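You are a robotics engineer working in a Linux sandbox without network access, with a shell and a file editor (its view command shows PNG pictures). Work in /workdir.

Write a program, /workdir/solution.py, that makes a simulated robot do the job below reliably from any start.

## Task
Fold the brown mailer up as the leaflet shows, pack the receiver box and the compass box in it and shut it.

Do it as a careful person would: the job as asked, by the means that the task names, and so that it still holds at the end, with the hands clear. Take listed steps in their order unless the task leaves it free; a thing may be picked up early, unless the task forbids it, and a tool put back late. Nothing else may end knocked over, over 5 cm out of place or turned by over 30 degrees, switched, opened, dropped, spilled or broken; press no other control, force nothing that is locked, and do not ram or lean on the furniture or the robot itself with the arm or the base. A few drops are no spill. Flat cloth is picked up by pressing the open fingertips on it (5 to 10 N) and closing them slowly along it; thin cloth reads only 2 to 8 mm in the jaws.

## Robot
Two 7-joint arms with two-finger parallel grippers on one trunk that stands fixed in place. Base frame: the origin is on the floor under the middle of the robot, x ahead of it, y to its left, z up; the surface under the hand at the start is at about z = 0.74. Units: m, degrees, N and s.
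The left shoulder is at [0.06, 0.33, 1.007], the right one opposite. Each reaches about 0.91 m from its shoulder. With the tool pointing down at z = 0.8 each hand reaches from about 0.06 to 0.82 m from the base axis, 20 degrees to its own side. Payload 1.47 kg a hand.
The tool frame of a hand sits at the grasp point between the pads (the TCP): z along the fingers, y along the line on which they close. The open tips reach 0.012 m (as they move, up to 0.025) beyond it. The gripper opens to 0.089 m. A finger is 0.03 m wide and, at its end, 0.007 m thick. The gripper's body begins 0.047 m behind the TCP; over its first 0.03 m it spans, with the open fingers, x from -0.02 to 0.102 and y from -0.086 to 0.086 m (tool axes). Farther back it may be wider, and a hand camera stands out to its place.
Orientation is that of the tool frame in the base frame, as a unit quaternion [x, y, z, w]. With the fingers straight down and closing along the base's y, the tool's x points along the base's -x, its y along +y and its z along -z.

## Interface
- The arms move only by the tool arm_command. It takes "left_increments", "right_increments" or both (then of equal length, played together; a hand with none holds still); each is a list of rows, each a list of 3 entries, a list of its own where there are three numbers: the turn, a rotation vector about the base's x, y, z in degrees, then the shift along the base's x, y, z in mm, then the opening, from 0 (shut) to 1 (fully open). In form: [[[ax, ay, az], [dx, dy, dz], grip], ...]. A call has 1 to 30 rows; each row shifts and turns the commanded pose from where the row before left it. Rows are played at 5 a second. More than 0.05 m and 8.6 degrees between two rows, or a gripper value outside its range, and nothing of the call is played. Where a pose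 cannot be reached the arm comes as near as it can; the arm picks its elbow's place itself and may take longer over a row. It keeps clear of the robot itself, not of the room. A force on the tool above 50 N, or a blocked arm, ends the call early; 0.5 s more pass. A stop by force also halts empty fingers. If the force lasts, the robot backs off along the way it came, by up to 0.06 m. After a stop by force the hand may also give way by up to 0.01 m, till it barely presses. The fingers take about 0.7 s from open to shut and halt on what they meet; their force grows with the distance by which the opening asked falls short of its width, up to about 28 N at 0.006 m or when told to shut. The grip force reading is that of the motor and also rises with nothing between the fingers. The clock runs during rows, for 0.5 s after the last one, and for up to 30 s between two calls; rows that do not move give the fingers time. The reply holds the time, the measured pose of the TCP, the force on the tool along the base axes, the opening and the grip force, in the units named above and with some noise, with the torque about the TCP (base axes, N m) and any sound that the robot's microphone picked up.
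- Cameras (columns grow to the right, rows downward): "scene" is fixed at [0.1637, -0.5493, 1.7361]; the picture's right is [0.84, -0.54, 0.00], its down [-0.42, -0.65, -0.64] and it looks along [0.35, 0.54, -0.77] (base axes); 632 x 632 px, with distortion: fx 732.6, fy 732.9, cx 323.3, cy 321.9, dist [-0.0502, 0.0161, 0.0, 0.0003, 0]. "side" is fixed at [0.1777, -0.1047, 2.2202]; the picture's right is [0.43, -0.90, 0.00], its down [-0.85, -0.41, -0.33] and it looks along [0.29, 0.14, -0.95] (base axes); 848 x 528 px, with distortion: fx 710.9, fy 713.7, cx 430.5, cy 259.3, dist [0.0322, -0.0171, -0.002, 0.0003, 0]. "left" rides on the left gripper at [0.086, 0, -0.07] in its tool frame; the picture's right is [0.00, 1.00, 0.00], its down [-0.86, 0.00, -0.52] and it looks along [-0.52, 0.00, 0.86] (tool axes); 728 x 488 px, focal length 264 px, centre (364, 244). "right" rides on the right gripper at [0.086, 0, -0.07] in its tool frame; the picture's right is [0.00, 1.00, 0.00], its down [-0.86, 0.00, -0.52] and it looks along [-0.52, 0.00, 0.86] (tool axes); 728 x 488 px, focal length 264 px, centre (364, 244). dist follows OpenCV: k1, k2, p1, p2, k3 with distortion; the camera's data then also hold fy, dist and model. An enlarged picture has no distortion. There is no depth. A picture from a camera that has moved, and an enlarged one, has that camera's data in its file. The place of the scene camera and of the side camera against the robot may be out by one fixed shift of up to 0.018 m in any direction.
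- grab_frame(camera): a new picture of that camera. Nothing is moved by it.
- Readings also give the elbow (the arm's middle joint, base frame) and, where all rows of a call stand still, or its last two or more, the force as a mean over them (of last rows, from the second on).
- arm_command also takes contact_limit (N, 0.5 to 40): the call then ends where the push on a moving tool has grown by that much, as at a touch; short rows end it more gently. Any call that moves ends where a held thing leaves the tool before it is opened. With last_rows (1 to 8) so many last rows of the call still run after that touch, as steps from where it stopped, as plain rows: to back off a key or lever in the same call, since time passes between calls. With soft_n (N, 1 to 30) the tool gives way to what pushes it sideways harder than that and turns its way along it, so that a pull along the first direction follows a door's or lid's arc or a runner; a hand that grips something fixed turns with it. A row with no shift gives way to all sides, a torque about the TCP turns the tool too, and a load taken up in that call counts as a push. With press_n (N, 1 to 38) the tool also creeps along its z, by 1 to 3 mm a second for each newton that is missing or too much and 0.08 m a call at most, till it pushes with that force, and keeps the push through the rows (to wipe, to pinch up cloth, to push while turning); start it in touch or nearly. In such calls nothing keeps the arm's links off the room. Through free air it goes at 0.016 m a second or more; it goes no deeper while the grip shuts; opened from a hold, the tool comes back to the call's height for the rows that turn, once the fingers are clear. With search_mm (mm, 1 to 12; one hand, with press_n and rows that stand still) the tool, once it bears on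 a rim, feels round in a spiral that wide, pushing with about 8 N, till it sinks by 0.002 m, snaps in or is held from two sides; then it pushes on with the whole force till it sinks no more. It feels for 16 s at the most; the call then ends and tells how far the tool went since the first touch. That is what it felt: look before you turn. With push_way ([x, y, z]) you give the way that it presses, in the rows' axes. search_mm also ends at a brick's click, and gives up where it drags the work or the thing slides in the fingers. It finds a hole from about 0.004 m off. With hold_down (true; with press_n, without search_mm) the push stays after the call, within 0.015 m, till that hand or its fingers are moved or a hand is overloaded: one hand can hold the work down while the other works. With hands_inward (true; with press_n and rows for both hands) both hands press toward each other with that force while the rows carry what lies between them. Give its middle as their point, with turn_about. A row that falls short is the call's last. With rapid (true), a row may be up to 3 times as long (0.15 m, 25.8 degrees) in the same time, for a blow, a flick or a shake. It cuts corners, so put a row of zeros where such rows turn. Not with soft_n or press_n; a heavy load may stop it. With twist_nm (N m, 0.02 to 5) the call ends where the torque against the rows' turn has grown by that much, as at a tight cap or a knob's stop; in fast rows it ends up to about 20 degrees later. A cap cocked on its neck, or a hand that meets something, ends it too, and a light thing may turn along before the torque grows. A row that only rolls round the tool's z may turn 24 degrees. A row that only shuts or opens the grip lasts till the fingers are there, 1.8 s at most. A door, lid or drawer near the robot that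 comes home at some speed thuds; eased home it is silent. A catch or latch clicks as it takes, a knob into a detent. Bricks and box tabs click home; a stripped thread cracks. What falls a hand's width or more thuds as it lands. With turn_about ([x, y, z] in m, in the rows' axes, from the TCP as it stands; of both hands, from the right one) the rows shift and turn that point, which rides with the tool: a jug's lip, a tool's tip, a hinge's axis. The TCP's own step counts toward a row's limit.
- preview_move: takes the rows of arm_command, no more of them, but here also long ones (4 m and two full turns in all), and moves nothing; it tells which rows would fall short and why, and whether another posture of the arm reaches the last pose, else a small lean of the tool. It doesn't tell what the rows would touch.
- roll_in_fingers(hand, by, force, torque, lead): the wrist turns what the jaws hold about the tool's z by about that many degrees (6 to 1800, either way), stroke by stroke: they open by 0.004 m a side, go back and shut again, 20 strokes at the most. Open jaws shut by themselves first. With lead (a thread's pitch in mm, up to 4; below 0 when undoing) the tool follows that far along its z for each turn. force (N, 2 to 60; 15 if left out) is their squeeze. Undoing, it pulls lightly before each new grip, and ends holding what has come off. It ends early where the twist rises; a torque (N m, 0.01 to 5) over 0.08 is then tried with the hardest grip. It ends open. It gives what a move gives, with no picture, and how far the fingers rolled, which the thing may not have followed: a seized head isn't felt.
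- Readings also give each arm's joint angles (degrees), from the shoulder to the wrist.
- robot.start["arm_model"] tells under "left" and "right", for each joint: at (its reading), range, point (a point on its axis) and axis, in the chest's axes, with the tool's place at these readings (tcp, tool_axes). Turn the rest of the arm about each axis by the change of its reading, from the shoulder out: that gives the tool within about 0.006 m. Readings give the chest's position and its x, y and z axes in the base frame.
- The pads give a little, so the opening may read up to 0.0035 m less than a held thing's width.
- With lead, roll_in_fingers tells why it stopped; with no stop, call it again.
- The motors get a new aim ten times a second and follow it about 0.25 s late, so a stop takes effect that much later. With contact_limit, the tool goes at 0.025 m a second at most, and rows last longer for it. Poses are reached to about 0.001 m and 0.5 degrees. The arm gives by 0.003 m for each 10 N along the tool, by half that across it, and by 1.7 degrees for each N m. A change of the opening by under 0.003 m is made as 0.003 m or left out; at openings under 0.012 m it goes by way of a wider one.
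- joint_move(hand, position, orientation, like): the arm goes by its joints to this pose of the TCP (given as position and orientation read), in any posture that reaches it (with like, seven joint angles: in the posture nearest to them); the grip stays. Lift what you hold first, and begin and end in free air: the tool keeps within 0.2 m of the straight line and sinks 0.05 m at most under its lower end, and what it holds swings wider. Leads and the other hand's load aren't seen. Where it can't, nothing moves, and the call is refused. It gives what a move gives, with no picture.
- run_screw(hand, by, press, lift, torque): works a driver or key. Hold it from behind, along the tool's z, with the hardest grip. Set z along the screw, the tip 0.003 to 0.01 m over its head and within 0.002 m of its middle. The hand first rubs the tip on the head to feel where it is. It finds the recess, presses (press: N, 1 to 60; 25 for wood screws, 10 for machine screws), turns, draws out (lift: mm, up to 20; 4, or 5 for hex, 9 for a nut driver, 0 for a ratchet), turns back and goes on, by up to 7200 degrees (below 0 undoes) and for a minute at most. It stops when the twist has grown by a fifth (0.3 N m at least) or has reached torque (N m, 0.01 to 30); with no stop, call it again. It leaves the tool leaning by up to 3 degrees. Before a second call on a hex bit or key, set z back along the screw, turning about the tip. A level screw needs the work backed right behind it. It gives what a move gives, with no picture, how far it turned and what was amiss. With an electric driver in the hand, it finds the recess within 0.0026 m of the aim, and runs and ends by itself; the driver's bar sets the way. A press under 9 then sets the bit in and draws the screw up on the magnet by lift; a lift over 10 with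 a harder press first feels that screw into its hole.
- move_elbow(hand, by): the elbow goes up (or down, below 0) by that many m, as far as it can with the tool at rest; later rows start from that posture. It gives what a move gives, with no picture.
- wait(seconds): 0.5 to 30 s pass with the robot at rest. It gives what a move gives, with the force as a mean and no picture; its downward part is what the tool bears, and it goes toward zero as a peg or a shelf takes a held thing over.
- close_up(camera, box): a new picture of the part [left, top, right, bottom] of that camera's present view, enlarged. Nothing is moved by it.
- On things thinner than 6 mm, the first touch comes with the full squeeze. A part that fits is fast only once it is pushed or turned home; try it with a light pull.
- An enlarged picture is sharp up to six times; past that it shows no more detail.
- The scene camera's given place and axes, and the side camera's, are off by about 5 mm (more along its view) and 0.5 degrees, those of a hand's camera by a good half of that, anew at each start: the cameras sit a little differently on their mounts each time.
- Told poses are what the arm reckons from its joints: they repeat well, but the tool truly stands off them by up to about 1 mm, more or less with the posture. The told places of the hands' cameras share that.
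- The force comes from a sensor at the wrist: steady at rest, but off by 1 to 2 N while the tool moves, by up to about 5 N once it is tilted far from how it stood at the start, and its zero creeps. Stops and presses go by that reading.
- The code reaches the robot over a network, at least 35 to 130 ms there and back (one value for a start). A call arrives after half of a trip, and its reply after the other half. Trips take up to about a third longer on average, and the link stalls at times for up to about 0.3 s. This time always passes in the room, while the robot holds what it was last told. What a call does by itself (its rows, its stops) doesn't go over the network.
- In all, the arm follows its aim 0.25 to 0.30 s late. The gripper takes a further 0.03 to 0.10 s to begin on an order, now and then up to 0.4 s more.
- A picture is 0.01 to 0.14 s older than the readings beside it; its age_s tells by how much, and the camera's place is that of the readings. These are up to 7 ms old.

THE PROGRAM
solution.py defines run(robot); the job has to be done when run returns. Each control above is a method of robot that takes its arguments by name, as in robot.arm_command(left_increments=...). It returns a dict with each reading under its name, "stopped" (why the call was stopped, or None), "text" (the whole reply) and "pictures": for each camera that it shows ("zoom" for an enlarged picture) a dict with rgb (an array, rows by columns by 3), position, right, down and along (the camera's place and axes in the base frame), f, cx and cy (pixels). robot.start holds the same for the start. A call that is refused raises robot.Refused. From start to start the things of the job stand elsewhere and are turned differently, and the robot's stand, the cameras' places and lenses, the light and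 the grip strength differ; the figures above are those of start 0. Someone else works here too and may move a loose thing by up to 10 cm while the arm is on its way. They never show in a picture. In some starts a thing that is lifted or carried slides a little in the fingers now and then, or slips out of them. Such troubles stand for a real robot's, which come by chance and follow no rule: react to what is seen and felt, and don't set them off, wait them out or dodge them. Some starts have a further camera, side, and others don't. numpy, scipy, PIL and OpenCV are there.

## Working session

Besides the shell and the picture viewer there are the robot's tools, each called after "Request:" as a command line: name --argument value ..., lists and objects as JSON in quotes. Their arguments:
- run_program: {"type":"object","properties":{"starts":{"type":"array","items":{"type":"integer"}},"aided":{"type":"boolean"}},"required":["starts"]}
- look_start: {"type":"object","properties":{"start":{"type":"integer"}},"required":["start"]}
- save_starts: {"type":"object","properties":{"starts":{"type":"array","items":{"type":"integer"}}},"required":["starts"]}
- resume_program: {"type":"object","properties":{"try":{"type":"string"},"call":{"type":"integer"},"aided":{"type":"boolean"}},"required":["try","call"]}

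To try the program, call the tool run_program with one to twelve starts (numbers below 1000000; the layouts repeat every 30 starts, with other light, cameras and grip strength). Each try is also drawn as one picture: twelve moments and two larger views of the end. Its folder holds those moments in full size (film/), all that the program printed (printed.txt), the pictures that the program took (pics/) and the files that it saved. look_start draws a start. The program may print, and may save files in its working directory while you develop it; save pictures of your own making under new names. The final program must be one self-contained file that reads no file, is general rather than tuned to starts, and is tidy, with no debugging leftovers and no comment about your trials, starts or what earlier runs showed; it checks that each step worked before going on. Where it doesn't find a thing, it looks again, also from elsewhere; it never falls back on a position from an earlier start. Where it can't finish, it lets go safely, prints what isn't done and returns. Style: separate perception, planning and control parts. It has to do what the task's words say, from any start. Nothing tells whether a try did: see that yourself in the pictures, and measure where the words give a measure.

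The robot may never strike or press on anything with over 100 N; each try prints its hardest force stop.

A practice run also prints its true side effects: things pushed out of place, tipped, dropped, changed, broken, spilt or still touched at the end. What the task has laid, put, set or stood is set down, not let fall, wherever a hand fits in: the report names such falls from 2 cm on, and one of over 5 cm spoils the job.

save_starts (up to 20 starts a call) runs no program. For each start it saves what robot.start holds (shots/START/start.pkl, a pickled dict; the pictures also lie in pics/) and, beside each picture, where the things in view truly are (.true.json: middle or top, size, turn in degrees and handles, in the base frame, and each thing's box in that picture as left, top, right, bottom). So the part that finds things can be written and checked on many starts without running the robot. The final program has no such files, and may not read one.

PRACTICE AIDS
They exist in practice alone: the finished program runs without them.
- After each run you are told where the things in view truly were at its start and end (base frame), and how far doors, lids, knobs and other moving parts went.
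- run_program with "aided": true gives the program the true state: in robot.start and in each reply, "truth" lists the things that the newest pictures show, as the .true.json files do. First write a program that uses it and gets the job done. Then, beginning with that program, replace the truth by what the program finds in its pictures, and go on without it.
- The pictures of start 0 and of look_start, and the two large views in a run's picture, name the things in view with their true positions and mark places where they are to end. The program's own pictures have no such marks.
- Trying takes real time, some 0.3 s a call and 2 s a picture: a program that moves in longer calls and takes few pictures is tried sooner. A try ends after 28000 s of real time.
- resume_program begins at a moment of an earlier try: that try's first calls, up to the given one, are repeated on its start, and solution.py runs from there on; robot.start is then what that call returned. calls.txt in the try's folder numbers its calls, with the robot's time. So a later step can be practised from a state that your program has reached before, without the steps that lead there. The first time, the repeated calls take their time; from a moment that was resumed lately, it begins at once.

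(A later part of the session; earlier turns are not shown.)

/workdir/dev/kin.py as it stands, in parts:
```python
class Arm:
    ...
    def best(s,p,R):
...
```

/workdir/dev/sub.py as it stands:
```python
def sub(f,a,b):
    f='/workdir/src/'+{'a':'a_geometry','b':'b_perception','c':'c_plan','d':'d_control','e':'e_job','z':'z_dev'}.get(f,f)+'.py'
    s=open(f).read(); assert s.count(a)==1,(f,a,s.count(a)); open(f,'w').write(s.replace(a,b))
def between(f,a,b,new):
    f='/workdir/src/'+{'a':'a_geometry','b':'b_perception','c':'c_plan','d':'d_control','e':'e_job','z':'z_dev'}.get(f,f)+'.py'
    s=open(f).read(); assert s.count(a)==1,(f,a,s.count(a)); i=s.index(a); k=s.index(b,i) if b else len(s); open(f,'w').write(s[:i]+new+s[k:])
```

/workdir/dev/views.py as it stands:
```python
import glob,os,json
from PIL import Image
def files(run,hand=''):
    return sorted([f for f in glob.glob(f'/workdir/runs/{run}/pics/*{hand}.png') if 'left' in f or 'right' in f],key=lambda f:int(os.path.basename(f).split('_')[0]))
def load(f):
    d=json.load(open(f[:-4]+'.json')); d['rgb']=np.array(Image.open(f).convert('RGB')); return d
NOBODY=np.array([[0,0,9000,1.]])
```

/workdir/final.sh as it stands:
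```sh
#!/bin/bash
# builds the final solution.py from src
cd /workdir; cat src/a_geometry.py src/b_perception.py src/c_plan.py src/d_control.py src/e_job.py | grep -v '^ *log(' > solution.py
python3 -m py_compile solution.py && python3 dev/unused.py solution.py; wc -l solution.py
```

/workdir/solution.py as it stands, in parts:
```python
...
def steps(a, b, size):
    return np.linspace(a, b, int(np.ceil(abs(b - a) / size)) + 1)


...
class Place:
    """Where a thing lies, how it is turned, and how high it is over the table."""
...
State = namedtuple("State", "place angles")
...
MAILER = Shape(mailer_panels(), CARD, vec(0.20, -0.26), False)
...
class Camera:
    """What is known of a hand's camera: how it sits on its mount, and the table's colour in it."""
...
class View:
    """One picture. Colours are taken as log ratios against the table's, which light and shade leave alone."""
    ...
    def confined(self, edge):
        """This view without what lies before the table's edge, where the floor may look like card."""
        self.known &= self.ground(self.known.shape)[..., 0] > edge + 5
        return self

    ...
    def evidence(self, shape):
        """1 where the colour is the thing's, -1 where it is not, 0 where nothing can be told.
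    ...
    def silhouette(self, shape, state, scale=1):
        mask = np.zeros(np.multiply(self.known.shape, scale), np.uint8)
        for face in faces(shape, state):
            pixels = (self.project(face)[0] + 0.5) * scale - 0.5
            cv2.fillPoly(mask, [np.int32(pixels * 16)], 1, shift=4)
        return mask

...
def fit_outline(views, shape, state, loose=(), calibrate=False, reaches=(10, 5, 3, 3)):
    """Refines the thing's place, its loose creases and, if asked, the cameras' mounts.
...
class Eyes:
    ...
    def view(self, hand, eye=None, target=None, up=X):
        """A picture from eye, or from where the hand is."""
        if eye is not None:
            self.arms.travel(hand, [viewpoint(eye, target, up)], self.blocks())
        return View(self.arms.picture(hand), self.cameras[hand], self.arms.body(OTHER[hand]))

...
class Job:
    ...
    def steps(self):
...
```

View /workdir/runs/078_start113/look230.jpg

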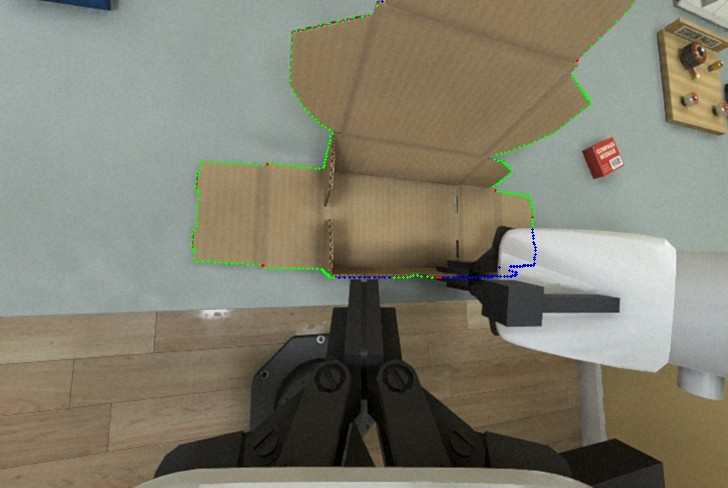

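```bash
cd /workdir && ./final.sh && cat > /tmp/ear.py <<'EOF'
exec(open('/workdir/solution.py').read())
exec(open('/workdir/dev/views.py').read())
import pickle
np.set_printoptions(linewidth=200,suppress=True)
for run in ('078_start113','078_start103'):
  fs=[f for f in files(run) if not os.path.basename(f).startswith('000')]
  calls=[int(l.split()[0]) for l in open(f'/workdir/runs/{run}/calls.txt') if 'grab_frame' in l]
  for step,hand,ear in ((8,'left','left back ear'),(9,'left','left front ear'),(10,'right','right back ear'),(11,'right','right front ear')):
    d0=pickle.load(open(f'/workdir/runs/{run}/step{step:02d}.pkl','rb')); d1=pickle.load(open(f'/workdir/runs/{run}/step{step+1:02d}.pkl','rb'))
    mine=[(c,f) for c,f in zip(calls,fs) if d0['n']<=c<=d1['n'] and hand in os.path.basename(f)]
    for c,f in mine:
        cam=Camera(); cam.mount,cam.table=d1['cams'][hand]
        v=View(load(f),cam,NOBODY).confined(d1['table']['edge'])
        st=State(Place(*d1['mailer'][0]),d1['mailer'][1])
        fit=fit_outline([v],MAILER,st,['front','back','lid'])
        if fit.found<100: continue
        st=fit.state; ev=v.evidence(MAILER)
        sc=np.array([ev[v.silhouette(MAILER,st._replace(angles={**st.angles,ear:a}))>0].sum() for a in steps(90,0,6)])
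        print(run,ear,c,np.int32(sc-sc[0]))
EOF
python3 /tmp/ear.py
```

```text
unused def run
undefined set()
long lines []
['        logs = np.log(cv2.GaussianBlur(picture["rgb"].astype(np.float32), (0, 0), 0.6) + 4)']
1750 solution.py
078_start113 left back ear 204 [   0    0  -10   38  107  180  249  319  427  540  688  838 1017 1151 1293 1380]
078_start113 left back ear 217 [    0     0    -8   -79  -148  -232  -320  -441  -559  -675  -835 -1003 -1170 -1316 -1474 -1576]
078_start113 left front ear 217 [  0   0   0   0   3   3   3   3   3  17  28  47  79 135 255 347]
078_start113 left front ear 230 [   0    0   -3    0    0    0   -2   -2   -2  -16  -30  -48  -59 -103 -227 -405]
078_start113 left front ear 270 [   0    0    0    0    0   -2   -2   -2   -2   -9  -21  -48  -58 -102 -192 -399]
078_start113 left front ear 283 [   0    0    0   -3   -4   -4   -4   -4   -2   -8  -19  -46  -62  -95 -187 -364]
078_start113 right back ear 305 [   0    0    0   75  171  245  340  469  571  737  906 1047 1202 1314 1456 1528]
078_start113 right back ear 318 [    0     0     0   -54  -116  -174  -245  -318  -405  -501  -626  -787  -915 -1048 -1166 -1304]
078_start113 right front ear 318 [  0   0   0   0   0   5   5   5   5  13  22  38  65 125 227 284]
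078_start113 right front ear 331 [   0    0    0    0   -1   -1   -1    0    0   -2   -9  -23  -44  -88 -179 -349]
078_start103 left back ear 199 [   0  -14  -14   33  113  195  272  363  463  584  713  901 1045 1204 1325 1446]
078_start103 left back ear 212 [    0     0     0   -55  -140  -191  -287  -377  -480  -601  -762  -899 -1072 -1217 -1356 -1505]
078_start103 left front ear 212 [  0   1   1   1   1   1   1   1   1   9  17  34  61 106 153 216]
078_start103 left front ear 225 [   0    0   -1   -1   -1   -5   -5    0    0   -4  -11  -24  -42  -76 -157 -335]
078_start103 right back ear 247 [   0    0    0   68  157  229  337  450  564  719  863 1046 1208 1356 1473 1575]
078_start103 right back ear 260 [    0     0    -2   -55  -111  -159  -235  -307  -394  -496  -631  -750  -892 -1044 -1174 -1293]
078_start103 right front ear 260 [  0   3   3   3   0   0   0   6   6  18  20  38  66 110 160 225]
078_start103 right front ear 273 [   0    0   -1   -1   -1   -1   -1   -1   -1   -7  -15  -32  -53  -91 -184 -357]
```

```bash
cd /workdir && cat > /tmp/e.py <<'EOF'
exec(open('dev/sub.py').read())
between('b','''    """The one of these angles at which the crease suits the pictures best."""''','''class Table:''','''    """The first of these angles at which the crease suits the pictures about as well as at any."""
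    evidence = [view.evidence(shape) for view in views]
    guesses = [state._replace(angles={**state.angles, name: angle}) for angle in angles]
    scores = np.array([sum(image[view.silhouette(shape, guess) > 0].sum() for view, image in zip(views, evidence)) for guess in guesses])
    return angles[np.argmax(scores > scores.max() - 12)]


''')
EOF
python3 /tmp/e.py; sed -n '/^def search_angle/,/^class Table/p' src/b_perception.py; grep -n "def steps" -A5 src/a_geometry.py; ./final.sh; cp solution.py final_v3.py; diff final_v2.py final_v3.py
```

```text
def search_angle(views, shape, state, name, angles):
    """The first of these angles at which the crease suits the pictures about as well as at any."""
    evidence = [view.evidence(shape) for view in views]
    guesses = [state._replace(angles={**state.angles, name: angle}) for angle in angles]
    scores = np.array([sum(image[view.silhouette(shape, guess) > 0].sum() for view, image in zip(views, evidence)) for guess in guesses])
    return angles[np.argmax(scores > scores.max() - 12)]


class Table:
72:def steps(a, b, size):
73-    return np.linspace(a, b, int(np.ceil(abs(b - a) / size)) + 1)
74-
75-
76-def apart(a, b):
77-    """The most by which two poses differ, in mm or degrees."""
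unused def run
undefined set()
long lines []
['        logs = np.log(cv2.GaussianBlur(picture["rgb"].astype(np.float32), (0, 0), 0.6) + 4)']
1748 solution.py
398c398
<     """The thing's best fit from searches round the largest patches of its colour."""
---
>     """The thing's best fit from searches round the patches of its colour and size that stand out most."""
400,402c400,403
<     seen = np.max([sampled(view.evidence(shape), view.project(reach)[0]) for view in views], axis=0)
<     patches, fits = cv2.GaussianBlur(np.maximum(seen, 0), (0, 0), size / 3 / Table.CELL), []
<     while len(fits) < 4 and not any(fit.share > 0.75 and fit.found > 20 for fit in fits):
---
>     seen = np.max([sampled(view.evidence(shape), view.project(reach)[0]) for view in views], axis=0).clip(0)
>     near, around = (cv2.GaussianBlur(seen, (0, 0), spread / Table.CELL) for spread in (size / 3, size))
>     patches, fits = near - around, []
>     while len(fits) < 7 and not any(fit.share > 0.75 and fit.found > 20 for fit in fits):
404c405
<         patches[np.linalg.norm(reach - spot, axis=2) < size] = 0
---
>         patches[np.linalg.norm(reach - spot, axis=2) < size] = -1
436c437
<     """The one of these angles at which the crease suits the pictures best."""
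---
>     """The first of these angles at which the crease suits the pictures about as well as at any."""
438,442c439,441
< 
<     def score(angle):
<         guess = state._replace(angles={**state.angles, name: angle})
<         return sum(image[view.silhouette(shape, guess) > 0].sum() for view, image in zip(views, evidence))
<     return max(angles, key=score)
---
>     guesses = [state._replace(angles={**state.angles, name: angle}) for angle in angles]
>     scores = np.array([sum(image[view.silhouette(shape, guess) > 0].sum() for view, image in zip(views, evidence)) for guess in guesses])
>     return angles[np.argmax(scores > scores.max() - 12)]
839c838,839
<     """The rear fingertip bears on the lid; with tuck, the front one folds the tuck flap that far."""
---
>     """The rear fingertip bears on the lid; with tuck, the front one folds the tuck flap that far,
>     under which the back wall gives."""
841c841
<     crease, reach = LID_CREASE + along * LID - X * 12, 27
---
>     crease, reach = LID_CREASE + along * LID + vec(-12, 4 if tuck else 0, 0), 27
843c843
<     if tuck is not None:
---
>     if tuck:
1229a1230
> LONG_WALL = {1: "back", -1: "front"}
1538c1539
<         arms, wall = self.arms, {1: "back", -1: "front"}[end]
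---
>         arms, wall = self.arms, LONG_WALL[end]
1666c1667
<         self.hold_down(holder, *self.at(holder, wall_press()), 12)
---
>         self.hold_down(holder, *self.at(holder, wall_press()), 22)
1669,1670c1670,1671
<         fold = [lid_shut(55, a) for a in steps(50, 113, 6)]
<         lead = [lid_shut(a, 113) for a in steps(55, 71, 3)]
---
>         fold = [lid_shut(55, a) for a in steps(50, 119, 6)]
>         lead = [lid_shut(a, 119) for a in steps(55, 71, 3)]
1674,1675c1675,1679
<         for path in (push, fold + lead, press):
<             arms.move(hand, *self.at(hand, *path), pace=5, settle=1)
---
>         arms.move(hand, *self.at(hand, *push), pace=5, settle=1)
>         arms.move(hand, *self.at(hand, *fold), pace=5, settle=2)
>         if not arms.follow(hand, self.at(hand, *lead), pace=5, contact_limit=8):
>             raise Trouble("the tuck flap does not go in behind the front wall")
>         arms.move(hand, *self.at(hand, *press), pace=5, settle=1)
1723,1724c1727,1728
<         for hand, end in product(HANDS, (1, -1)):
<             yield f"fold in a {hand} ear", partial(self.fold_ear, hand, end)
---
>         for hand, end in product(HANDS, LONG_WALL):
>             yield f"fold in the {hand} {LONG_WALL[end]} ear", partial(self.fold_ear, hand, end)
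```

Request:
run_program --starts '[133,143,120,121,125,127,131,134,135,137,144,147]'

```text
start 133: the program ran to its end; ended at 1455 s after 606 calls; force stops 0; side effects: none; picture: runs/087_start133/film.png
truly, at the start (base frame, m): brown mailer middle [0.511, 0.091, 0.741], turned -18.0 degrees; receiver box middle [0.49, 0.423, 0.748], turned 50.0 degrees; brown mailer inside top [0.512, 0.095, 0.743], turned -18.0 degrees; compass box middle [0.567, -0.186, 0.748], turned -139.0 degrees; brown mailer tuck flap middle [0.589, 0.33, 0.741], turned to -0.0 degrees (shut 90.0, open 0.0); brown mailer left lid wing middle [0.465, 0.286, 0.741], turned to 0.0 degrees (shut 90.0, open 0.0); brown mailer lid middle [0.564, 0.254, 0.741], turned to -0.0 degrees (shut 90.0, open 0.0); brown mailer left back ear middle [0.428, 0.208, 0.741], turned to 0.0 degrees (shut 90.0, open 0.0); brown mailer back wall middle [0.537, 0.173, 0.741], turned to -0.0 degrees (shut 90.0, open 0.0); brown mailer left front ear middle [0.375, 0.047, 0.741], turned to -0.0 degrees (shut 90.0, open 0.0); brown mailer right lid wing middle [0.662, 0.222, 0.741], turned to 0.0 degrees (shut 90.0, open 0.0); brown mailer front wall middle [0.484, 0.01, 0.741], turned to 0.0 degrees (shut 90.0, open 0.0); brown mailer left outer wall middle [0.394, 0.13, 0.741], turned to -0.0 degrees (shut 90.0, open 0.0); brown mailer left wall top middle [0.362, 0.14, 0.741], turned to -0.0 degrees (shut 90.0, open 0.0); brown mailer right front ear middle [0.593, -0.025, 0.741], turned to -0.0 degrees (shut 90.0, open 0.0); brown mailer left inner wall middle [0.332, 0.15, 0.741], turned to -0.0 degrees (shut 90.0, open 0.0)
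truly, at the end (base frame, m): brown mailer middle [0.507, 0.0, 0.741], turned -89.0 degrees; receiver box middle [0.507, 0.031, 0.751], turned 1.0 degrees; brown mailer inside top [0.511, 0.0, 0.743], turned -89.0 degrees; compass box middle [0.505, -0.032, 0.751], turned 1.0 degrees; ball bearing middle [0.695, -0.455, 0.763], turned -90.0 degrees; brown mailer right wall top middle [0.509, -0.09, 0.801], turned to 88.9 degrees (shut 90.0, open 0.0); brown mailer left wall top middle [0.505, 0.09, 0.801], turned to 88.5 degrees (shut 90.0, open 0.0); brown mailer right front ear middle [0.477, -0.091, 0.77], turned to 89.5 degrees (shut 90.0, open 0.0); brown mailer left front ear middle [0.473, 0.089, 0.77], turned to 89.5 degrees (shut 90.0, open 0.0); brown mailer right outer wall middle [0.509, -0.094, 0.771], turned to 89.5 degrees (shut 90.0, open 0.0); brown mailer left outer wall middle [0.505, 0.093, 0.771], turned to 89.5 degrees (shut 90.0, open 0.0); brown mailer right inner wall middle [0.509, -0.086, 0.772], turned to 90.4 degrees (shut 90.0, open 0.0); brown mailer right lid wing middle [0.509, -0.082, 0.777], turned to 89.0 degrees (shut 90.0, open 0.0); brown mailer left inner wall middle [0.505, 0.086, 0.772], turned to 90.8 degrees (shut 90.0, open 0.0); ball bearing middle [0.695, -0.56, 0.763], turned -90.0 degrees; brown mailer left lid wing middle [0.506, 0.082, 0.777], turned to 89.0 degrees (shut 90.0, open 0.0)
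truly, parts that move: brown mailer tuck flap turns from 90 (shut) to 0 (open) degrees: -0 at the start, -0.1 to 123.8 on the way, 88.8 at the end; brown mailer left lid wing turns from 90 (shut) to 0 (open) degrees: 0 at the start, -23.4 to 146.5 on the way, 89 at the end; brown mailer lid turns from 90 (shut) to 0 (open) degrees: -0 at the start, -2.6 to 90.8 on the way, 90.8 at the end; brown mailer left back ear turns from 90 (shut) to 0 (open) degrees: 0 at the start, -14.1 to 151.5 on the way, 89.5 at the end; brown mailer back wall turns from 90 (shut) to 0 (open) degrees: -0 at the start, -0 to 142.8 on the way, 91.2 at the end; brown mailer left front ear turns from 90 (shut) to 0 (open) degrees: -0 at the start, -17.1 to 151.2 on the way, 89.5 at the end; brown mailer right lid wing turns from 90 (shut) to 0 (open) degrees: 0 at the start, 0 to 148.3 on the way, 89 at the end; brown mailer front wall turns from 90 (shut) to 0 (open) degrees: 0 at the start, 0 to 142.4 on the way, 89.2 at the end
The mailer is folded, packed and shut.

start 143: the program ran to its end; ended at 1462 s after 638 calls; force stops 0; side effects: none; picture: runs/087_start143/film.png
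truly, at the start (base frame, m): brown mailer middle [0.581, -0.112, 0.741], turned -16.0 degrees; receiver box middle [0.606, 0.23, 0.748], turned -83.0 degrees; brown mailer inside top [0.582, -0.108, 0.743], turned -16.0 degrees; compass box middle [0.655, -0.371, 0.748], turned -64.0 degrees; brown mailer left front ear middle [0.448, -0.163, 0.741], turned to -0.0 degrees (shut 90.0, open 0.0); brown mailer front wall middle [0.558, -0.195, 0.741], turned to 0.0 degrees (shut 90.0, open 0.0); brown mailer left wall top middle [0.431, -0.07, 0.741], turned to -0.0 degrees (shut 90.0, open 0.0); brown mailer left outer wall middle [0.463, -0.079, 0.741], turned to -0.0 degrees (shut 90.0, open 0.0); brown mailer left inner wall middle [0.4, -0.061, 0.741], turned to -0.0 degrees (shut 90.0, open 0.0); brown mailer left back ear middle [0.493, 0.0, 0.741], turned to 0.0 degrees (shut 90.0, open 0.0); brown mailer right front ear middle [0.669, -0.224, 0.741], turned to -0.0 degrees (shut 90.0, open 0.0); brown mailer back wall middle [0.604, -0.029, 0.741], turned to -0.0 degrees (shut 90.0, open 0.0)
truly, at the end (base frame, m): brown mailer middle [0.528, -0.003, 0.741], turned -90.0 degrees; receiver box middle [0.527, 0.028, 0.751], turned -179.0 degrees; brown mailer inside top [0.532, -0.003, 0.743], turned -90.0 degrees; compass box middle [0.526, -0.034, 0.751], turned 0.0 degrees; brown mailer right wall top middle [0.528, -0.093, 0.801], turned to 88.9 degrees (shut 90.0, open 0.0); brown mailer left wall top middle [0.528, 0.087, 0.801], turned to 87.7 degrees (shut 90.0, open 0.0); brown mailer right front ear middle [0.496, -0.093, 0.77], turned to 89.5 degrees (shut 90.0, open 0.0); brown mailer right outer wall middle [0.528, -0.096, 0.771], turned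 to 89.5 degrees (shut 90.0, open 0.0); brown mailer left front ear middle [0.496, 0.087, 0.77], turned to 89.5 degrees (shut 90.0, open 0.0); brown mailer left outer wall middle [0.528, 0.091, 0.771], turned to 89.5 degrees (shut 90.0, open 0.0); brown mailer right inner wall middle [0.528, -0.089, 0.772], turned to 90.5 degrees (shut 90.0, open 0.0); brown mailer right lid wing middle [0.528, -0.085, 0.777], turned to 88.9 degrees (shut 90.0, open 0.0); brown mailer left inner wall middle [0.528, 0.083, 0.772], turned to 91.6 degrees (shut 90.0, open 0.0); brown mailer left lid wing middle [0.528, 0.079, 0.777], turned to 88.9 degrees (shut 90.0, open 0.0); brown mailer right back ear middle [0.559, -0.093, 0.769], turned to 89.5 degrees (shut 90.0, open 0.0); brown mailer left back ear middle [0.559, 0.087, 0.769], turned to 89.5 degrees (shut 90.0, open 0.0)
truly, parts that move: brown mailer left front ear turns from 90 (shut) to 0 (open) degrees: -0 at the start, -14.4 to 151.4 on the way, 89.5 at the end; brown mailer front wall turns from 90 (shut) to 0 (open) degrees: 0 at the start, 0 to 141.8 on the way, 89.2 at the end; brown mailer left wall top turns from 90 (shut) to 0 (open) degrees: -0 at the start, -0 to 98.4 on the way, 87.7 at the end; brown mailer left outer wall turns from 90 (shut) to 0 (open) degrees: -0 at the start, -0 to 94.3 on the way, 89.5 at the end; brown mailer left inner wall turns from 90 (shut) to 0 (open) degrees: -0 at the start, -0 to 109.1 on the way, 91.6 at the end; brown mailer left back ear turns from 90 (shut) to 0 (open) degrees: 0 at the start, -12.3 to 150.9 on the way, 89.5 at the end; brown mailer right front ear turns from 90 (shut) to 0 (open) degrees: -0 at the start, -14.4 to 152.2 on the way, 89.5 at the end; brown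 mailer back wall turns from 90 (shut) to 0 (open) degrees: -0 at the start, -0 to 142 on the way, 91.1 at the end
Trying to pack the compass box: the compass box slipped out.
The mailer is folded, packed and shut.

start 120: the program ran to its end; ended at 1431 s after 602 calls; force stops 0; side effects: none; picture: runs/087_start120/film.png
truly, at the start (base frame, m): brown mailer middle [0.606, 0.006, 0.741], turned 32.0 degrees; receiver box middle [0.59, 0.382, 0.748], turned 22.0 degrees; brown mailer inside top [0.603, 0.009, 0.743], turned 32.0 degrees; compass box middle [0.667, -0.282, 0.748], turned 21.0 degrees; brown mailer tuck flap middle [0.471, 0.218, 0.741], turned to -0.0 degrees (shut 90.0, open 0.0); brown mailer left lid wing middle [0.426, 0.095, 0.741], turned to 0.0 degrees (shut 90.0, open 0.0); brown mailer lid middle [0.514, 0.15, 0.741], turned to -0.0 degrees (shut 90.0, open 0.0); brown mailer back wall middle [0.559, 0.079, 0.741], turned to -0.0 degrees (shut 90.0, open 0.0); brown mailer left back ear middle [0.463, 0.016, 0.741], turned to 0.0 degrees (shut 90.0, open 0.0); brown mailer right lid wing middle [0.601, 0.206, 0.741], turned to 0.0 degrees (shut 90.0, open 0.0); brown mailer right back ear middle [0.657, 0.139, 0.741], turned to 0.0 degrees (shut 90.0, open 0.0); brown mailer left outer wall middle [0.502, -0.06, 0.741], turned to -0.0 degrees (shut 90.0, open 0.0); brown mailer left wall top middle [0.474, -0.078, 0.741], turned to -0.0 degrees (shut 90.0, open 0.0); brown mailer left inner wall middle [0.447, -0.095, 0.741], turned to 0.0 degrees (shut 90.0, open 0.0); ball bearing middle [0.795, -0.56, 0.763], turned -90.0 degrees; brown mailer right outer wall middle [0.709, 0.072, 0.741], turned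 to -0.0 degrees (shut 90.0, open 0.0)
truly, at the end (base frame, m): brown mailer middle [0.523, -0.003, 0.741], turned -90.0 degrees; receiver box middle [0.52, 0.033, 0.751], turned -180.0 degrees; brown mailer inside top [0.527, -0.003, 0.743], turned -90.0 degrees; compass box middle [0.516, -0.031, 0.751], turned 180.0 degrees; brown mailer right wall top middle [0.523, -0.094, 0.801], turned to 88.3 degrees (shut 90.0, open 0.0); brown mailer left wall top middle [0.523, 0.087, 0.801], turned to 88.3 degrees (shut 90.0, open 0.0); brown mailer right front ear middle [0.491, -0.093, 0.77], turned to 89.5 degrees (shut 90.0, open 0.0); brown mailer right outer wall middle [0.523, -0.097, 0.771], turned to 89.5 degrees (shut 90.0, open 0.0); brown mailer left front ear middle [0.491, 0.087, 0.77], turned to 89.5 degrees (shut 90.0, open 0.0); brown mailer right inner wall middle [0.523, -0.09, 0.772], turned to 91.0 degrees (shut 90.0, open 0.0); brown mailer right lid wing middle [0.523, -0.086, 0.777], turned to 89.0 degrees (shut 90.0, open 0.0); brown mailer left outer wall middle [0.523, 0.09, 0.771], turned to 89.5 degrees (shut 90.0, open 0.0); brown mailer left inner wall middle [0.523, 0.083, 0.772], turned to 91.0 degrees (shut 90.0, open 0.0); brown mailer left lid wing middle [0.524, 0.079, 0.777], turned to 89.0 degrees (shut 90.0, open 0.0); brown mailer right back ear middle [0.554, -0.094, 0.769], turned to 89.5 degrees (shut 90.0, open 0.0); brown mailer left back ear middle [0.554, 0.087, 0.769], turned to 89.5 degrees (shut 90.0, open 0.0)
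truly, parts that move: brown mailer tuck flap turns from 90 (shut) to 0 (open) degrees: -0 at the start, -0.1 to 118.9 on the way, 88.4 at the end; brown mailer left lid wing turns from 90 (shut) to 0 (open) degrees: 0 at the start, -22.7 to 144.6 on the way, 89 at the end; brown mailer lid turns from 90 (shut) to 0 (open) degrees: -0 at the start, -2.1 to 91.2 on the way, 91.2 at the end; brown mailer back wall turns from 90 (shut) to 0 (open) degrees: -0 at the start, -0 to 142.3 on the way, 91.2 at the end; brown mailer left back ear turns from 90 (shut) to 0 (open) degrees: 0 at the start, -13.1 to 150.3 on the way, 89.5 at the end; brown mailer right lid wing turns from 90 (shut) to 0 (open) degrees: 0 at the start, 0 to 146.7 on the way, 89 at the end; brown mailer right back ear turns from 90 (shut) to 0 (open) degrees: 0 at the start, -13.1 to 150.9 on the way, 89.5 at the end; brown mailer left outer wall turns from 90 (shut) to 0 (open) degrees: -0 at the start, -0 to 94.2 on the way, 89.5 at the end
The mailer is folded, packed and shut.

start 121: the program ran to its end; ended at 1442 s after 610 calls; force stops 0; side effects: none; picture: runs/087_start121/film.png
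truly, at the start (base frame, m): brown mailer middle [0.615, 0.079, 0.741], turned 36.0 degrees; receiver box middle [0.707, 0.41, 0.748], turned 155.0 degrees; brown mailer inside top [0.613, 0.082, 0.743], turned 36.0 degrees; compass box middle [0.685, -0.269, 0.748], turned 154.0 degrees; brown mailer left front ear middle [0.572, -0.057, 0.741], turned to -0.0 degrees (shut 90.0, open 0.0); brown mailer front wall middle [0.666, 0.01, 0.741], turned to 0.0 degrees (shut 90.0, open 0.0); brown mailer left wall top middle [0.489, -0.013, 0.741], turned to -0.0 degrees (shut 90.0, open 0.0); brown mailer left outer wall middle [0.516, 0.007, 0.741], turned to -0.0 degrees (shut 90.0, open 0.0); brown mailer left inner wall middle [0.463, -0.032, 0.741], turned to -0.0 degrees (shut 90.0, open 0.0); brown mailer right front ear middle [0.758, 0.078, 0.741], turned to -0.0 degrees (shut 90.0, open 0.0); brown mailer left back ear middle [0.472, 0.08, 0.741], turned to 0.0 degrees (shut 90.0, open 0.0); ball bearing middle [0.845, -0.455, 0.763], turned -90.0 degrees; brown mailer back wall middle [0.565, 0.149, 0.741], turned to -0.0 degrees (shut 90.0, open 0.0); brown mailer right outer wall middle [0.715, 0.151, 0.741], turned to -0.0 degrees (shut 90.0, open 0.0)
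truly, at the end (base frame, m): brown mailer middle [0.578, 0.002, 0.741], turned -91.0 degrees; receiver box middle [0.578, 0.038, 0.751], turned -1.0 degrees; brown mailer inside top [0.582, 0.002, 0.743], turned -91.0 degrees; compass box middle [0.579, -0.028, 0.751], turned 179.0 degrees; brown mailer left wall top middle [0.579, 0.092, 0.801], turned to 87.4 degrees (shut 90.0, open 0.0); brown mailer right wall top middle [0.577, -0.088, 0.801], turned to 88.3 degrees (shut 90.0, open 0.0); brown mailer left front ear middle [0.547, 0.092, 0.77], turned to 89.5 degrees (shut 90.0, open 0.0); brown mailer right front ear middle [0.545, -0.088, 0.77], turned to 89.5 degrees (shut 90.0, open 0.0); brown mailer left outer wall middle [0.579, 0.095, 0.771], turned to 89.5 degrees (shut 90.0, open 0.0); brown mailer right outer wall middle [0.577, -0.092, 0.771], turned to 89.5 degrees (shut 90.0, open 0.0); brown mailer left lid wing middle [0.578, 0.084, 0.778], turned to 88.9 degrees (shut 90.0, open 0.0); brown mailer left inner wall middle [0.579, 0.088, 0.772], turned to 91.9 degrees (shut 90.0, open 0.0); brown mailer right lid wing middle [0.576, -0.081, 0.778], turned to 88.9 degrees (shut 90.0, open 0.0); brown mailer right inner wall middle [0.577, -0.085, 0.772], turned to 91.0 degrees (shut 90.0, open 0.0); brown mailer left back ear middle [0.61, 0.092, 0.769], turned to 89.5 degrees (shut 90.0, open 0.0); brown mailer right back ear middle [0.608, -0.089, 0.769], turned to 89.5 degrees (shut 90.0, open 0.0)
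truly, parts that move: brown mailer left front ear turns from 90 (shut) to 0 (open) degrees: -0 at the start, -8.2 to 150.6 on the way, 89.5 at the end; brown mailer front wall turns from 90 (shut) to 0 (open) degrees: 0 at the start, 0 to 138.8 on the way, 89.2 at the end; brown mailer left wall top turns from 90 (shut) to 0 (open) degrees: -0 at the start, -0 to 98.1 on the way, 87.4 at the end; brown mailer left outer wall turns from 90 (shut) to 0 (open) degrees: -0 at the start, -0 to 94.1 on the way, 89.5 at the end; brown mailer left inner wall turns from 90 (shut) to 0 (open) degrees: -0 at the start, -0 to 109.6 on the way, 91.9 at the end; brown mailer right front ear turns from 90 (shut) to 0 (open) degrees: -0 at the start, -8.2 to 152.2 on the way, 89.5 at the end; brown mailer left back ear turns from 90 (shut) to 0 (open) degrees: 0 at the start, -13.1 to 150.2 on the way, 89.5 at the end; brown mailer back wall turns from 90 (shut) to 0 (open) degrees: -0 at the start, -0 to 142.4 on the way, 91.2 at the end
The mailer is folded, packed and shut.

start 125: the program ran to its end; ended at 1422 s after 600 calls; force stops 0; side effects: none; picture: runs/087_start125/film.png
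truly, at the start (base frame, m): brown mailer middle [0.442, 0.07, 0.741], turned -89.0 degrees; receiver box middle [0.543, 0.367, 0.748], turned -84.0 degrees; brown mailer inside top [0.446, 0.07, 0.743], turned -89.0 degrees; compass box middle [0.54, -0.197, 0.748], turned -132.0 degrees; brown mailer left inner wall middle [0.44, 0.258, 0.741], turned to 0.0 degrees (shut 90.0, open 0.0); brown mailer left wall top middle [0.44, 0.226, 0.741], turned to 0.0 degrees (shut 90.0, open 0.0); brown mailer left outer wall middle [0.441, 0.193, 0.741], turned to -0.0 degrees (shut 90.0, open 0.0); brown mailer right inner wall middle [0.444, -0.118, 0.741], turned to 0.0 degrees (shut 90.0, open 0.0); brown mailer left back ear middle [0.525, 0.186, 0.741], turned to 0.0 degrees (shut 90.0, open 0.0); brown mailer right wall top middle [0.444, -0.086, 0.741], turned to 0.0 degrees (shut 90.0, open 0.0); brown mailer right outer wall middle [0.443, -0.053, 0.741], turned to -0.0 degrees (shut 90.0, open 0.0); brown mailer left front ear middle [0.356, 0.184, 0.741], turned to -0.0 degrees (shut 90.0, open 0.0); brown mailer right front ear middle [0.359, -0.046, 0.741], turned to -0.0 degrees (shut 90.0, open 0.0); brown mailer right back ear middle [0.528, -0.044, 0.741], turned to 0.0 degrees (shut 90.0, open 0.0); brown mailer left lid wing middle [0.612, 0.175, 0.741], turned to 0.0 degrees (shut 90.0, open 0.0); brown mailer back wall middle [0.528, 0.071, 0.741], turned to -0.0 degrees (shut 90.0, open 0.0)
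truly, at the end (base frame, m): brown mailer middle [0.511, -0.002, 0.741], turned -88.0 degrees; receiver box middle [0.51, 0.032, 0.751], turned -178.0 degrees; brown mailer inside top [0.515, -0.002, 0.743], turned -88.0 degrees; compass box middle [0.511, -0.034, 0.751], turned 1.0 degrees; ball bearing middle [0.695, -0.455, 0.763], turned -90.0 degrees; brown mailer right wall top middle [0.514, -0.092, 0.801], turned to 88.2 degrees (shut 90.0, open 0.0); brown mailer left wall top middle [0.509, 0.088, 0.8], turned to 90.8 degrees (shut 90.0, open 0.0); brown mailer right front ear middle [0.482, -0.093, 0.77], turned to 89.5 degrees (shut 90.0, open 0.0); brown mailer left front ear middle [0.477, 0.087, 0.77], turned to 89.5 degrees (shut 90.0, open 0.0); brown mailer right outer wall middle [0.514, -0.095, 0.771], turned to 89.5 degrees (shut 90.0, open 0.0); brown mailer left outer wall middle [0.509, 0.092, 0.771], turned to 89.6 degrees (shut 90.0, open 0.0); ball bearing middle [0.695, -0.56, 0.763], turned -90.0 degrees; brown mailer right inner wall middle [0.514, -0.088, 0.772], turned to 91.1 degrees (shut 90.0, open 0.0); brown mailer right lid wing middle [0.514, -0.084, 0.777], turned to 89.0 degrees (shut 90.0, open 0.0); brown mailer left inner wall middle [0.509, 0.085, 0.771], turned to 89.2 degrees (shut 90.0, open 0.0); brown mailer left lid wing middle [0.509, 0.081, 0.777], turned to 88.2 degrees (shut 90.0, open 0.0)
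truly, parts that move: brown mailer left inner wall turns from 90 (shut) to 0 (open) degrees: 0 at the start, 0 to 109.2 on the way, 89.2 at the end; brown mailer left wall top turns from 90 (shut) to 0 (open) degrees: 0 at the start, 0 to 98.8 on the way, 90.8 at the end; brown mailer left outer wall turns from 90 (shut) to 0 (open) degrees: -0 at the start, -0 to 94.3 on the way, 89.6 at the end; brown mailer right inner wall turns from 90 (shut) to 0 (open) degrees: 0 at the start, 0 to 110.1 on the way, 91.1 at the end; brown mailer left back ear turns from 90 (shut) to 0 (open) degrees: 0 at the start, -13.7 to 149.4 on the way, 89.5 at the end; brown mailer right wall top turns from 90 (shut) to 0 (open) degrees: 0 at the start, -0.8 to 99.3 on the way, 88.2 at the end; brown mailer right outer wall turns from 90 (shut) to 0 (open) degrees: -0 at the start, -0 to 90.4 on the way, 89.5 at the end; brown mailer left front ear turns from 90 (shut) to 0 (open) degrees: -0 at the start, -14.3 to 153 on the way, 89.5 at the end
The mailer is folded, packed and shut.

start 127: the program ran to its end; ended at 1405 s after 609 calls; force stops 0; side effects: none; picture: runs/087_start127/film.png
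truly, at the start (base frame, m): brown mailer middle [0.607, 0.014, 0.741], turned 37.0 degrees; receiver box middle [0.599, 0.399, 0.748], turned -52.0 degrees; brown mailer inside top [0.605, 0.017, 0.743], turned 37.0 degrees; compass box middle [0.611, -0.216, 0.748], turned 125.0 degrees; brown mailer tuck flap middle [0.457, 0.215, 0.741], turned to -0.0 degrees (shut 90.0, open 0.0); brown mailer lid middle [0.505, 0.15, 0.741], turned to -0.0 degrees (shut 90.0, open 0.0); brown mailer right lid wing middle [0.587, 0.213, 0.741], turned to 0.0 degrees (shut 90.0, open 0.0); brown mailer left lid wing middle [0.421, 0.089, 0.741], turned to 0.0 degrees (shut 90.0, open 0.0); brown mailer back wall middle [0.555, 0.083, 0.741], turned to -0.0 degrees (shut 90.0, open 0.0); brown mailer right back ear middle [0.648, 0.151, 0.741], turned to 0.0 degrees (shut 90.0, open 0.0); brown mailer left back ear middle [0.464, 0.013, 0.741], turned to 0.0 degrees (shut 90.0, open 0.0); brown mailer right outer wall middle [0.706, 0.088, 0.741], turned to -0.0 degrees (shut 90.0, open 0.0); ball bearing middle [0.795, -0.56, 0.763], turned -90.0 degrees; brown mailer right wall top middle [0.732, 0.107, 0.741], turned to 0.0 degrees (shut 90.0, open 0.0); brown mailer right inner wall middle [0.758, 0.127, 0.741], turned to 0.0 degrees (shut 90.0, open 0.0); brown mailer left outer wall middle [0.509, -0.06, 0.741], turned to -0.0 degrees (shut 90.0, open 0.0)
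truly, at the end (base frame, m): brown mailer middle [0.523, -0.001, 0.741], turned -89.0 degrees; receiver box middle [0.519, 0.034, 0.751], turned -178.0 degrees; brown mailer inside top [0.527, -0.001, 0.743], turned -89.0 degrees; compass box middle [0.524, -0.032, 0.751], turned -179.0 degrees; brown mailer right wall top middle [0.524, -0.092, 0.801], turned to 89.8 degrees (shut 90.0, open 0.0); brown mailer left wall top middle [0.521, 0.089, 0.801], turned to 87.6 degrees (shut 90.0, open 0.0); brown mailer right front ear middle [0.493, -0.092, 0.77], turned to 89.5 degrees (shut 90.0, open 0.0); brown mailer left front ear middle [0.489, 0.088, 0.77], turned to 89.5 degrees (shut 90.0, open 0.0); brown mailer right outer wall middle [0.525, -0.095, 0.771], turned to 89.5 degrees (shut 90.0, open 0.0); brown mailer left outer wall middle [0.521, 0.092, 0.771], turned to 89.5 degrees (shut 90.0, open 0.0); brown mailer right inner wall middle [0.524, -0.088, 0.772], turned to 89.5 degrees (shut 90.0, open 0.0); brown mailer right lid wing middle [0.525, -0.084, 0.777], turned to 89.0 degrees (shut 90.0, open 0.0); brown mailer left inner wall middle [0.521, 0.085, 0.772], turned to 91.7 degrees (shut 90.0, open 0.0); brown mailer left lid wing middle [0.522, 0.081, 0.777], turned to 89.0 degrees (shut 90.0, open 0.0); brown mailer right back ear middle [0.555, -0.091, 0.769], turned to 89.5 degrees (shut 90.0, open 0.0); brown mailer left back ear middle [0.552, 0.089, 0.769], turned to 89.5 degrees (shut 90.0, open 0.0)
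truly, parts that move: brown mailer tuck flap turns from 90 (shut) to 0 (open) degrees: -0 at the start, -0.1 to 123.3 on the way, 88.4 at the end; brown mailer lid turns from 90 (shut) to 0 (open) degrees: -0 at the start, -2.3 to 91.1 on the way, 91.1 at the end; brown mailer right lid wing turns from 90 (shut) to 0 (open) degrees: 0 at the start, 0 to 147.2 on the way, 89 at the end; brown mailer left lid wing turns from 90 (shut) to 0 (open) degrees: 0 at the start, -21.6 to 145.1 on the way, 89 at the end; brown mailer back wall turns from 90 (shut) to 0 (open) degrees: -0 at the start, -0 to 141.7 on the way, 91.2 at the end; brown mailer right back ear turns from 90 (shut) to 0 (open) degrees: 0 at the start, -11.7 to 151.5 on the way, 89.5 at the end; brown mailer left back ear turns from 90 (shut) to 0 (open) degrees: 0 at the start, -11.7 to 149.9 on the way, 89.5 at the end; brown mailer right outer wall turns from 90 (shut) to 0 (open) degrees: -0 at the start, -0 to 90.4 on the way, 89.5 at the end
The mailer is folded, packed and shut.

start 131: the program ran to its end; ended at 1565 s after 668 calls; force stops 0; side effects: none; picture: runs/087_start131/film.png
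truly, at the start (base frame, m): brown mailer middle [0.607, 0.004, 0.741], turned -120.0 degrees; receiver box middle [0.67, 0.267, 0.748], turned -33.0 degrees; brown mailer inside top [0.61, 0.002, 0.743], turned -120.0 degrees; compass box middle [0.592, -0.245, 0.748], turned -69.0 degrees; brown mailer right inner wall middle [0.512, -0.159, 0.741], turned to 0.0 degrees (shut 90.0, open 0.0); brown mailer right wall top middle [0.528, -0.131, 0.741], turned to 0.0 degrees (shut 90.0, open 0.0); brown mailer right front ear middle [0.476, -0.053, 0.741], turned to -0.0 degrees (shut 90.0, open 0.0); brown mailer right outer wall middle [0.545, -0.103, 0.741], turned to -0.0 degrees (shut 90.0, open 0.0); brown mailer right back ear middle [0.622, -0.138, 0.741], turned to 0.0 degrees (shut 90.0, open 0.0); brown mailer front wall middle [0.533, 0.047, 0.741], turned to 0.0 degrees (shut 90.0, open 0.0); brown mailer back wall middle [0.681, -0.04, 0.741], turned to -0.0 degrees (shut 90.0, open 0.0); brown mailer right lid wing middle [0.702, -0.172, 0.741], turned to 0.0 degrees (shut 90.0, open 0.0); brown mailer lid middle [0.754, -0.082, 0.741], turned to -0.0 degrees (shut 90.0, open 0.0); brown mailer left front ear middle [0.592, 0.145, 0.741], turned to -0.0 degrees (shut 90.0, open 0.0); brown mailer left outer wall middle [0.669, 0.11, 0.741], turned to -0.0 degrees (shut 90.0, open 0.0); brown mailer left back ear middle [0.738, 0.06, 0.741], turned to 0.0 degrees (shut 90.0, open 0.0)
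truly, at the end (base frame, m): brown mailer middle [0.526, 0.003, 0.741], turned -90.0 degrees; receiver box middle [0.523, 0.038, 0.751], turned -180.0 degrees; brown mailer inside top [0.53, 0.003, 0.743], turned -90.0 degrees; compass box middle [0.526, -0.026, 0.751], turned -1.0 degrees; brown mailer left wall top middle [0.526, 0.094, 0.801], turned to 86.9 degrees (shut 90.0, open 0.0); brown mailer right wall top middle [0.527, -0.087, 0.801], turned to 88.8 degrees (shut 90.0, open 0.0); brown mailer left front ear middle [0.494, 0.093, 0.77], turned to 89.5 degrees (shut 90.0, open 0.0); brown mailer left outer wall middle [0.526, 0.097, 0.771], turned to 89.5 degrees (shut 90.0, open 0.0); brown mailer right front ear middle [0.495, -0.087, 0.77], turned to 89.5 degrees (shut 90.0, open 0.0); brown mailer left inner wall middle [0.526, 0.09, 0.772], turned to 92.4 degrees (shut 90.0, open 0.0); brown mailer left lid wing middle [0.526, 0.086, 0.777], turned to 89.0 degrees (shut 90.0, open 0.0); brown mailer right outer wall middle [0.527, -0.09, 0.771], turned to 89.5 degrees (shut 90.0, open 0.0); brown mailer right inner wall middle [0.527, -0.083, 0.772], turned to 90.5 degrees (shut 90.0, open 0.0); brown mailer right lid wing middle [0.528, -0.079, 0.777], turned to 89.0 degrees (shut 90.0, open 0.0); brown mailer left back ear middle [0.557, 0.094, 0.769], turned to 89.5 degrees (shut 90.0, open 0.0); brown mailer right back ear middle [0.558, -0.087, 0.769], turned to 89.5 degrees (shut 90.0, open 0.0)
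truly, parts that move: brown mailer right inner wall turns from 90 (shut) to 0 (open) degrees: 0 at the start, 0 to 109.4 on the way, 90.5 at the end; brown mailer right wall top turns from 90 (shut) to 0 (open) degrees: 0 at the start, -0.8 to 99.3 on the way, 88.8 at the end; brown mailer right front ear turns from 90 (shut) to 0 (open) degrees: -0 at the start, -16.4 to 152.8 on the way, 89.5 at the end; brown mailer right outer wall turns from 90 (shut) to 0 (open) degrees: -0 at the start, -0 to 90.4 on the way, 89.5 at the end; brown mailer right back ear turns from 90 (shut) to 0 (open) degrees: 0 at the start, -16.3 to 150.3 on the way, 89.5 at the end; brown mailer front wall turns from 90 (shut) to 0 (open) degrees: 0 at the start, 0 to 142.2 on the way, 89.3 at the end; brown mailer back wall turns from 90 (shut) to 0 (open) degrees: -0 at the start, -0 to 143.4 on the way, 91.1 at the end; brown mailer right lid wing turns from 90 (shut) to 0 (open) degrees: 0 at the start, 0 to 145.1 on the way, 89 at the end
The mailer is folded, packed and shut.

start 134: the program ran to its end; ended at 1427 s after 604 calls; force stops 0; side effects: none; picture: runs/087_start134/film.png
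truly, at the start (base frame, m): brown mailer middle [0.543, 0.124, 0.741], turned -56.0 degrees; receiver box middle [0.531, 0.391, 0.748], turned -152.0 degrees; brown mailer inside top [0.547, 0.127, 0.743], turned -56.0 degrees; compass box middle [0.55, -0.223, 0.748], turned -30.0 degrees; brown mailer left inner wall middle [0.438, 0.28, 0.741], turned to 0.0 degrees (shut 90.0, open 0.0); brown mailer left wall top middle [0.456, 0.254, 0.741], turned to 0.0 degrees (shut 90.0, open 0.0); brown mailer left front ear middle [0.409, 0.172, 0.741], turned to -0.0 degrees (shut 90.0, open 0.0); brown mailer left outer wall middle [0.474, 0.226, 0.741], turned to -0.0 degrees (shut 90.0, open 0.0); brown mailer left back ear middle [0.549, 0.267, 0.741], turned to 0.0 degrees (shut 90.0, open 0.0); brown mailer front wall middle [0.472, 0.076, 0.741], turned to 0.0 degrees (shut 90.0, open 0.0); brown mailer back wall middle [0.615, 0.172, 0.741], turned to -0.0 degrees (shut 90.0, open 0.0); brown mailer left lid wing middle [0.627, 0.306, 0.741], turned to 0.0 degrees (shut 90.0, open 0.0); ball bearing middle [0.695, -0.56, 0.763], turned -90.0 degrees; ball bearing middle [0.695, -0.455, 0.763], turned -90.0 degrees
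truly, at the end (base frame, m): brown mailer middle [0.501, -0.01, 0.741], turned -94.0 degrees; receiver box middle [0.503, 0.02, 0.751], turned 175.0 degrees; brown mailer inside top [0.505, -0.01, 0.743], turned -94.0 degrees; compass box middle [0.499, -0.041, 0.751], turned -5.0 degrees; ball bearing middle [0.695, -0.455, 0.763], turned -90.0 degrees; brown mailer right wall top middle [0.494, -0.1, 0.8], turned to 90.5 degrees (shut 90.0, open 0.0); brown mailer right outer wall middle [0.494, -0.103, 0.771], turned to 89.5 degrees (shut 90.0, open 0.0); brown mailer right front ear middle [0.463, -0.097, 0.77], turned to 89.5 degrees (shut 90.0, open 0.0); brown mailer left wall top middle [0.508, 0.08, 0.8], turned to 94.4 degrees (shut 90.0, open 0.0); brown mailer right inner wall middle [0.495, -0.096, 0.771], turned to 88.8 degrees (shut 90.0, open 0.0); brown mailer right lid wing middle [0.495, -0.092, 0.777], turned to 89.0 degrees (shut 90.0, open 0.0); brown mailer right back ear middle [0.525, -0.102, 0.769], turned to 89.5 degrees (shut 90.0, open 0.0); brown mailer left front ear middle [0.476, 0.082, 0.77], turned to 89.5 degrees (shut 90.0, open 0.0); ball bearing middle [0.695, -0.56, 0.763], turned -90.0 degrees; brown mailer left outer wall middle [0.508, 0.083, 0.771], turned to 89.6 degrees (shut 90.0, open 0.0); brown mailer left inner wall middle [0.508, 0.076, 0.771], turned to 85.1 degrees (shut 90.0, open 0.0)
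truly, parts that move: brown mailer left inner wall turns from 90 (shut) to 0 (open) degrees: 0 at the start, 0 to 109.3 on the way, 85.1 at the end; brown mailer left wall top turns from 90 (shut) to 0 (open) degrees: 0 at the start, 0 to 98.3 on the way, 94.4 at the end; brown mailer left front ear turns from 90 (shut) to 0 (open) degrees: -0 at the start, -11.3 to 155.2 on the way, 89.5 at the end; brown mailer left outer wall turns from 90 (shut) to 0 (open) degrees: -0 at the start, -0 to 94.3 on the way, 89.6 at the end; brown mailer left back ear turns from 90 (shut) to 0 (open) degrees: 0 at the start, -14.3 to 149.8 on the way, 89.5 at the end; brown mailer front wall turns from 90 (shut) to 0 (open) degrees: 0 at the start, 0 to 140.3 on the way, 89.2 at the end; brown mailer back wall turns from 90 (shut) to 0 (open) degrees: -0 at the start, -0 to 142.9 on the way, 91.2 at the end; brown mailer left lid wing turns from 90 (shut) to 0 (open) degrees: 0 at the start, -22.7 to 144.2 on the way, 88.8 at the end
The mailer is folded, packed and shut.

start 135: the program ran to its end; ended at 1519 s after 632 calls; force stops 0; side effects: none; picture: runs/087_start135/film.png
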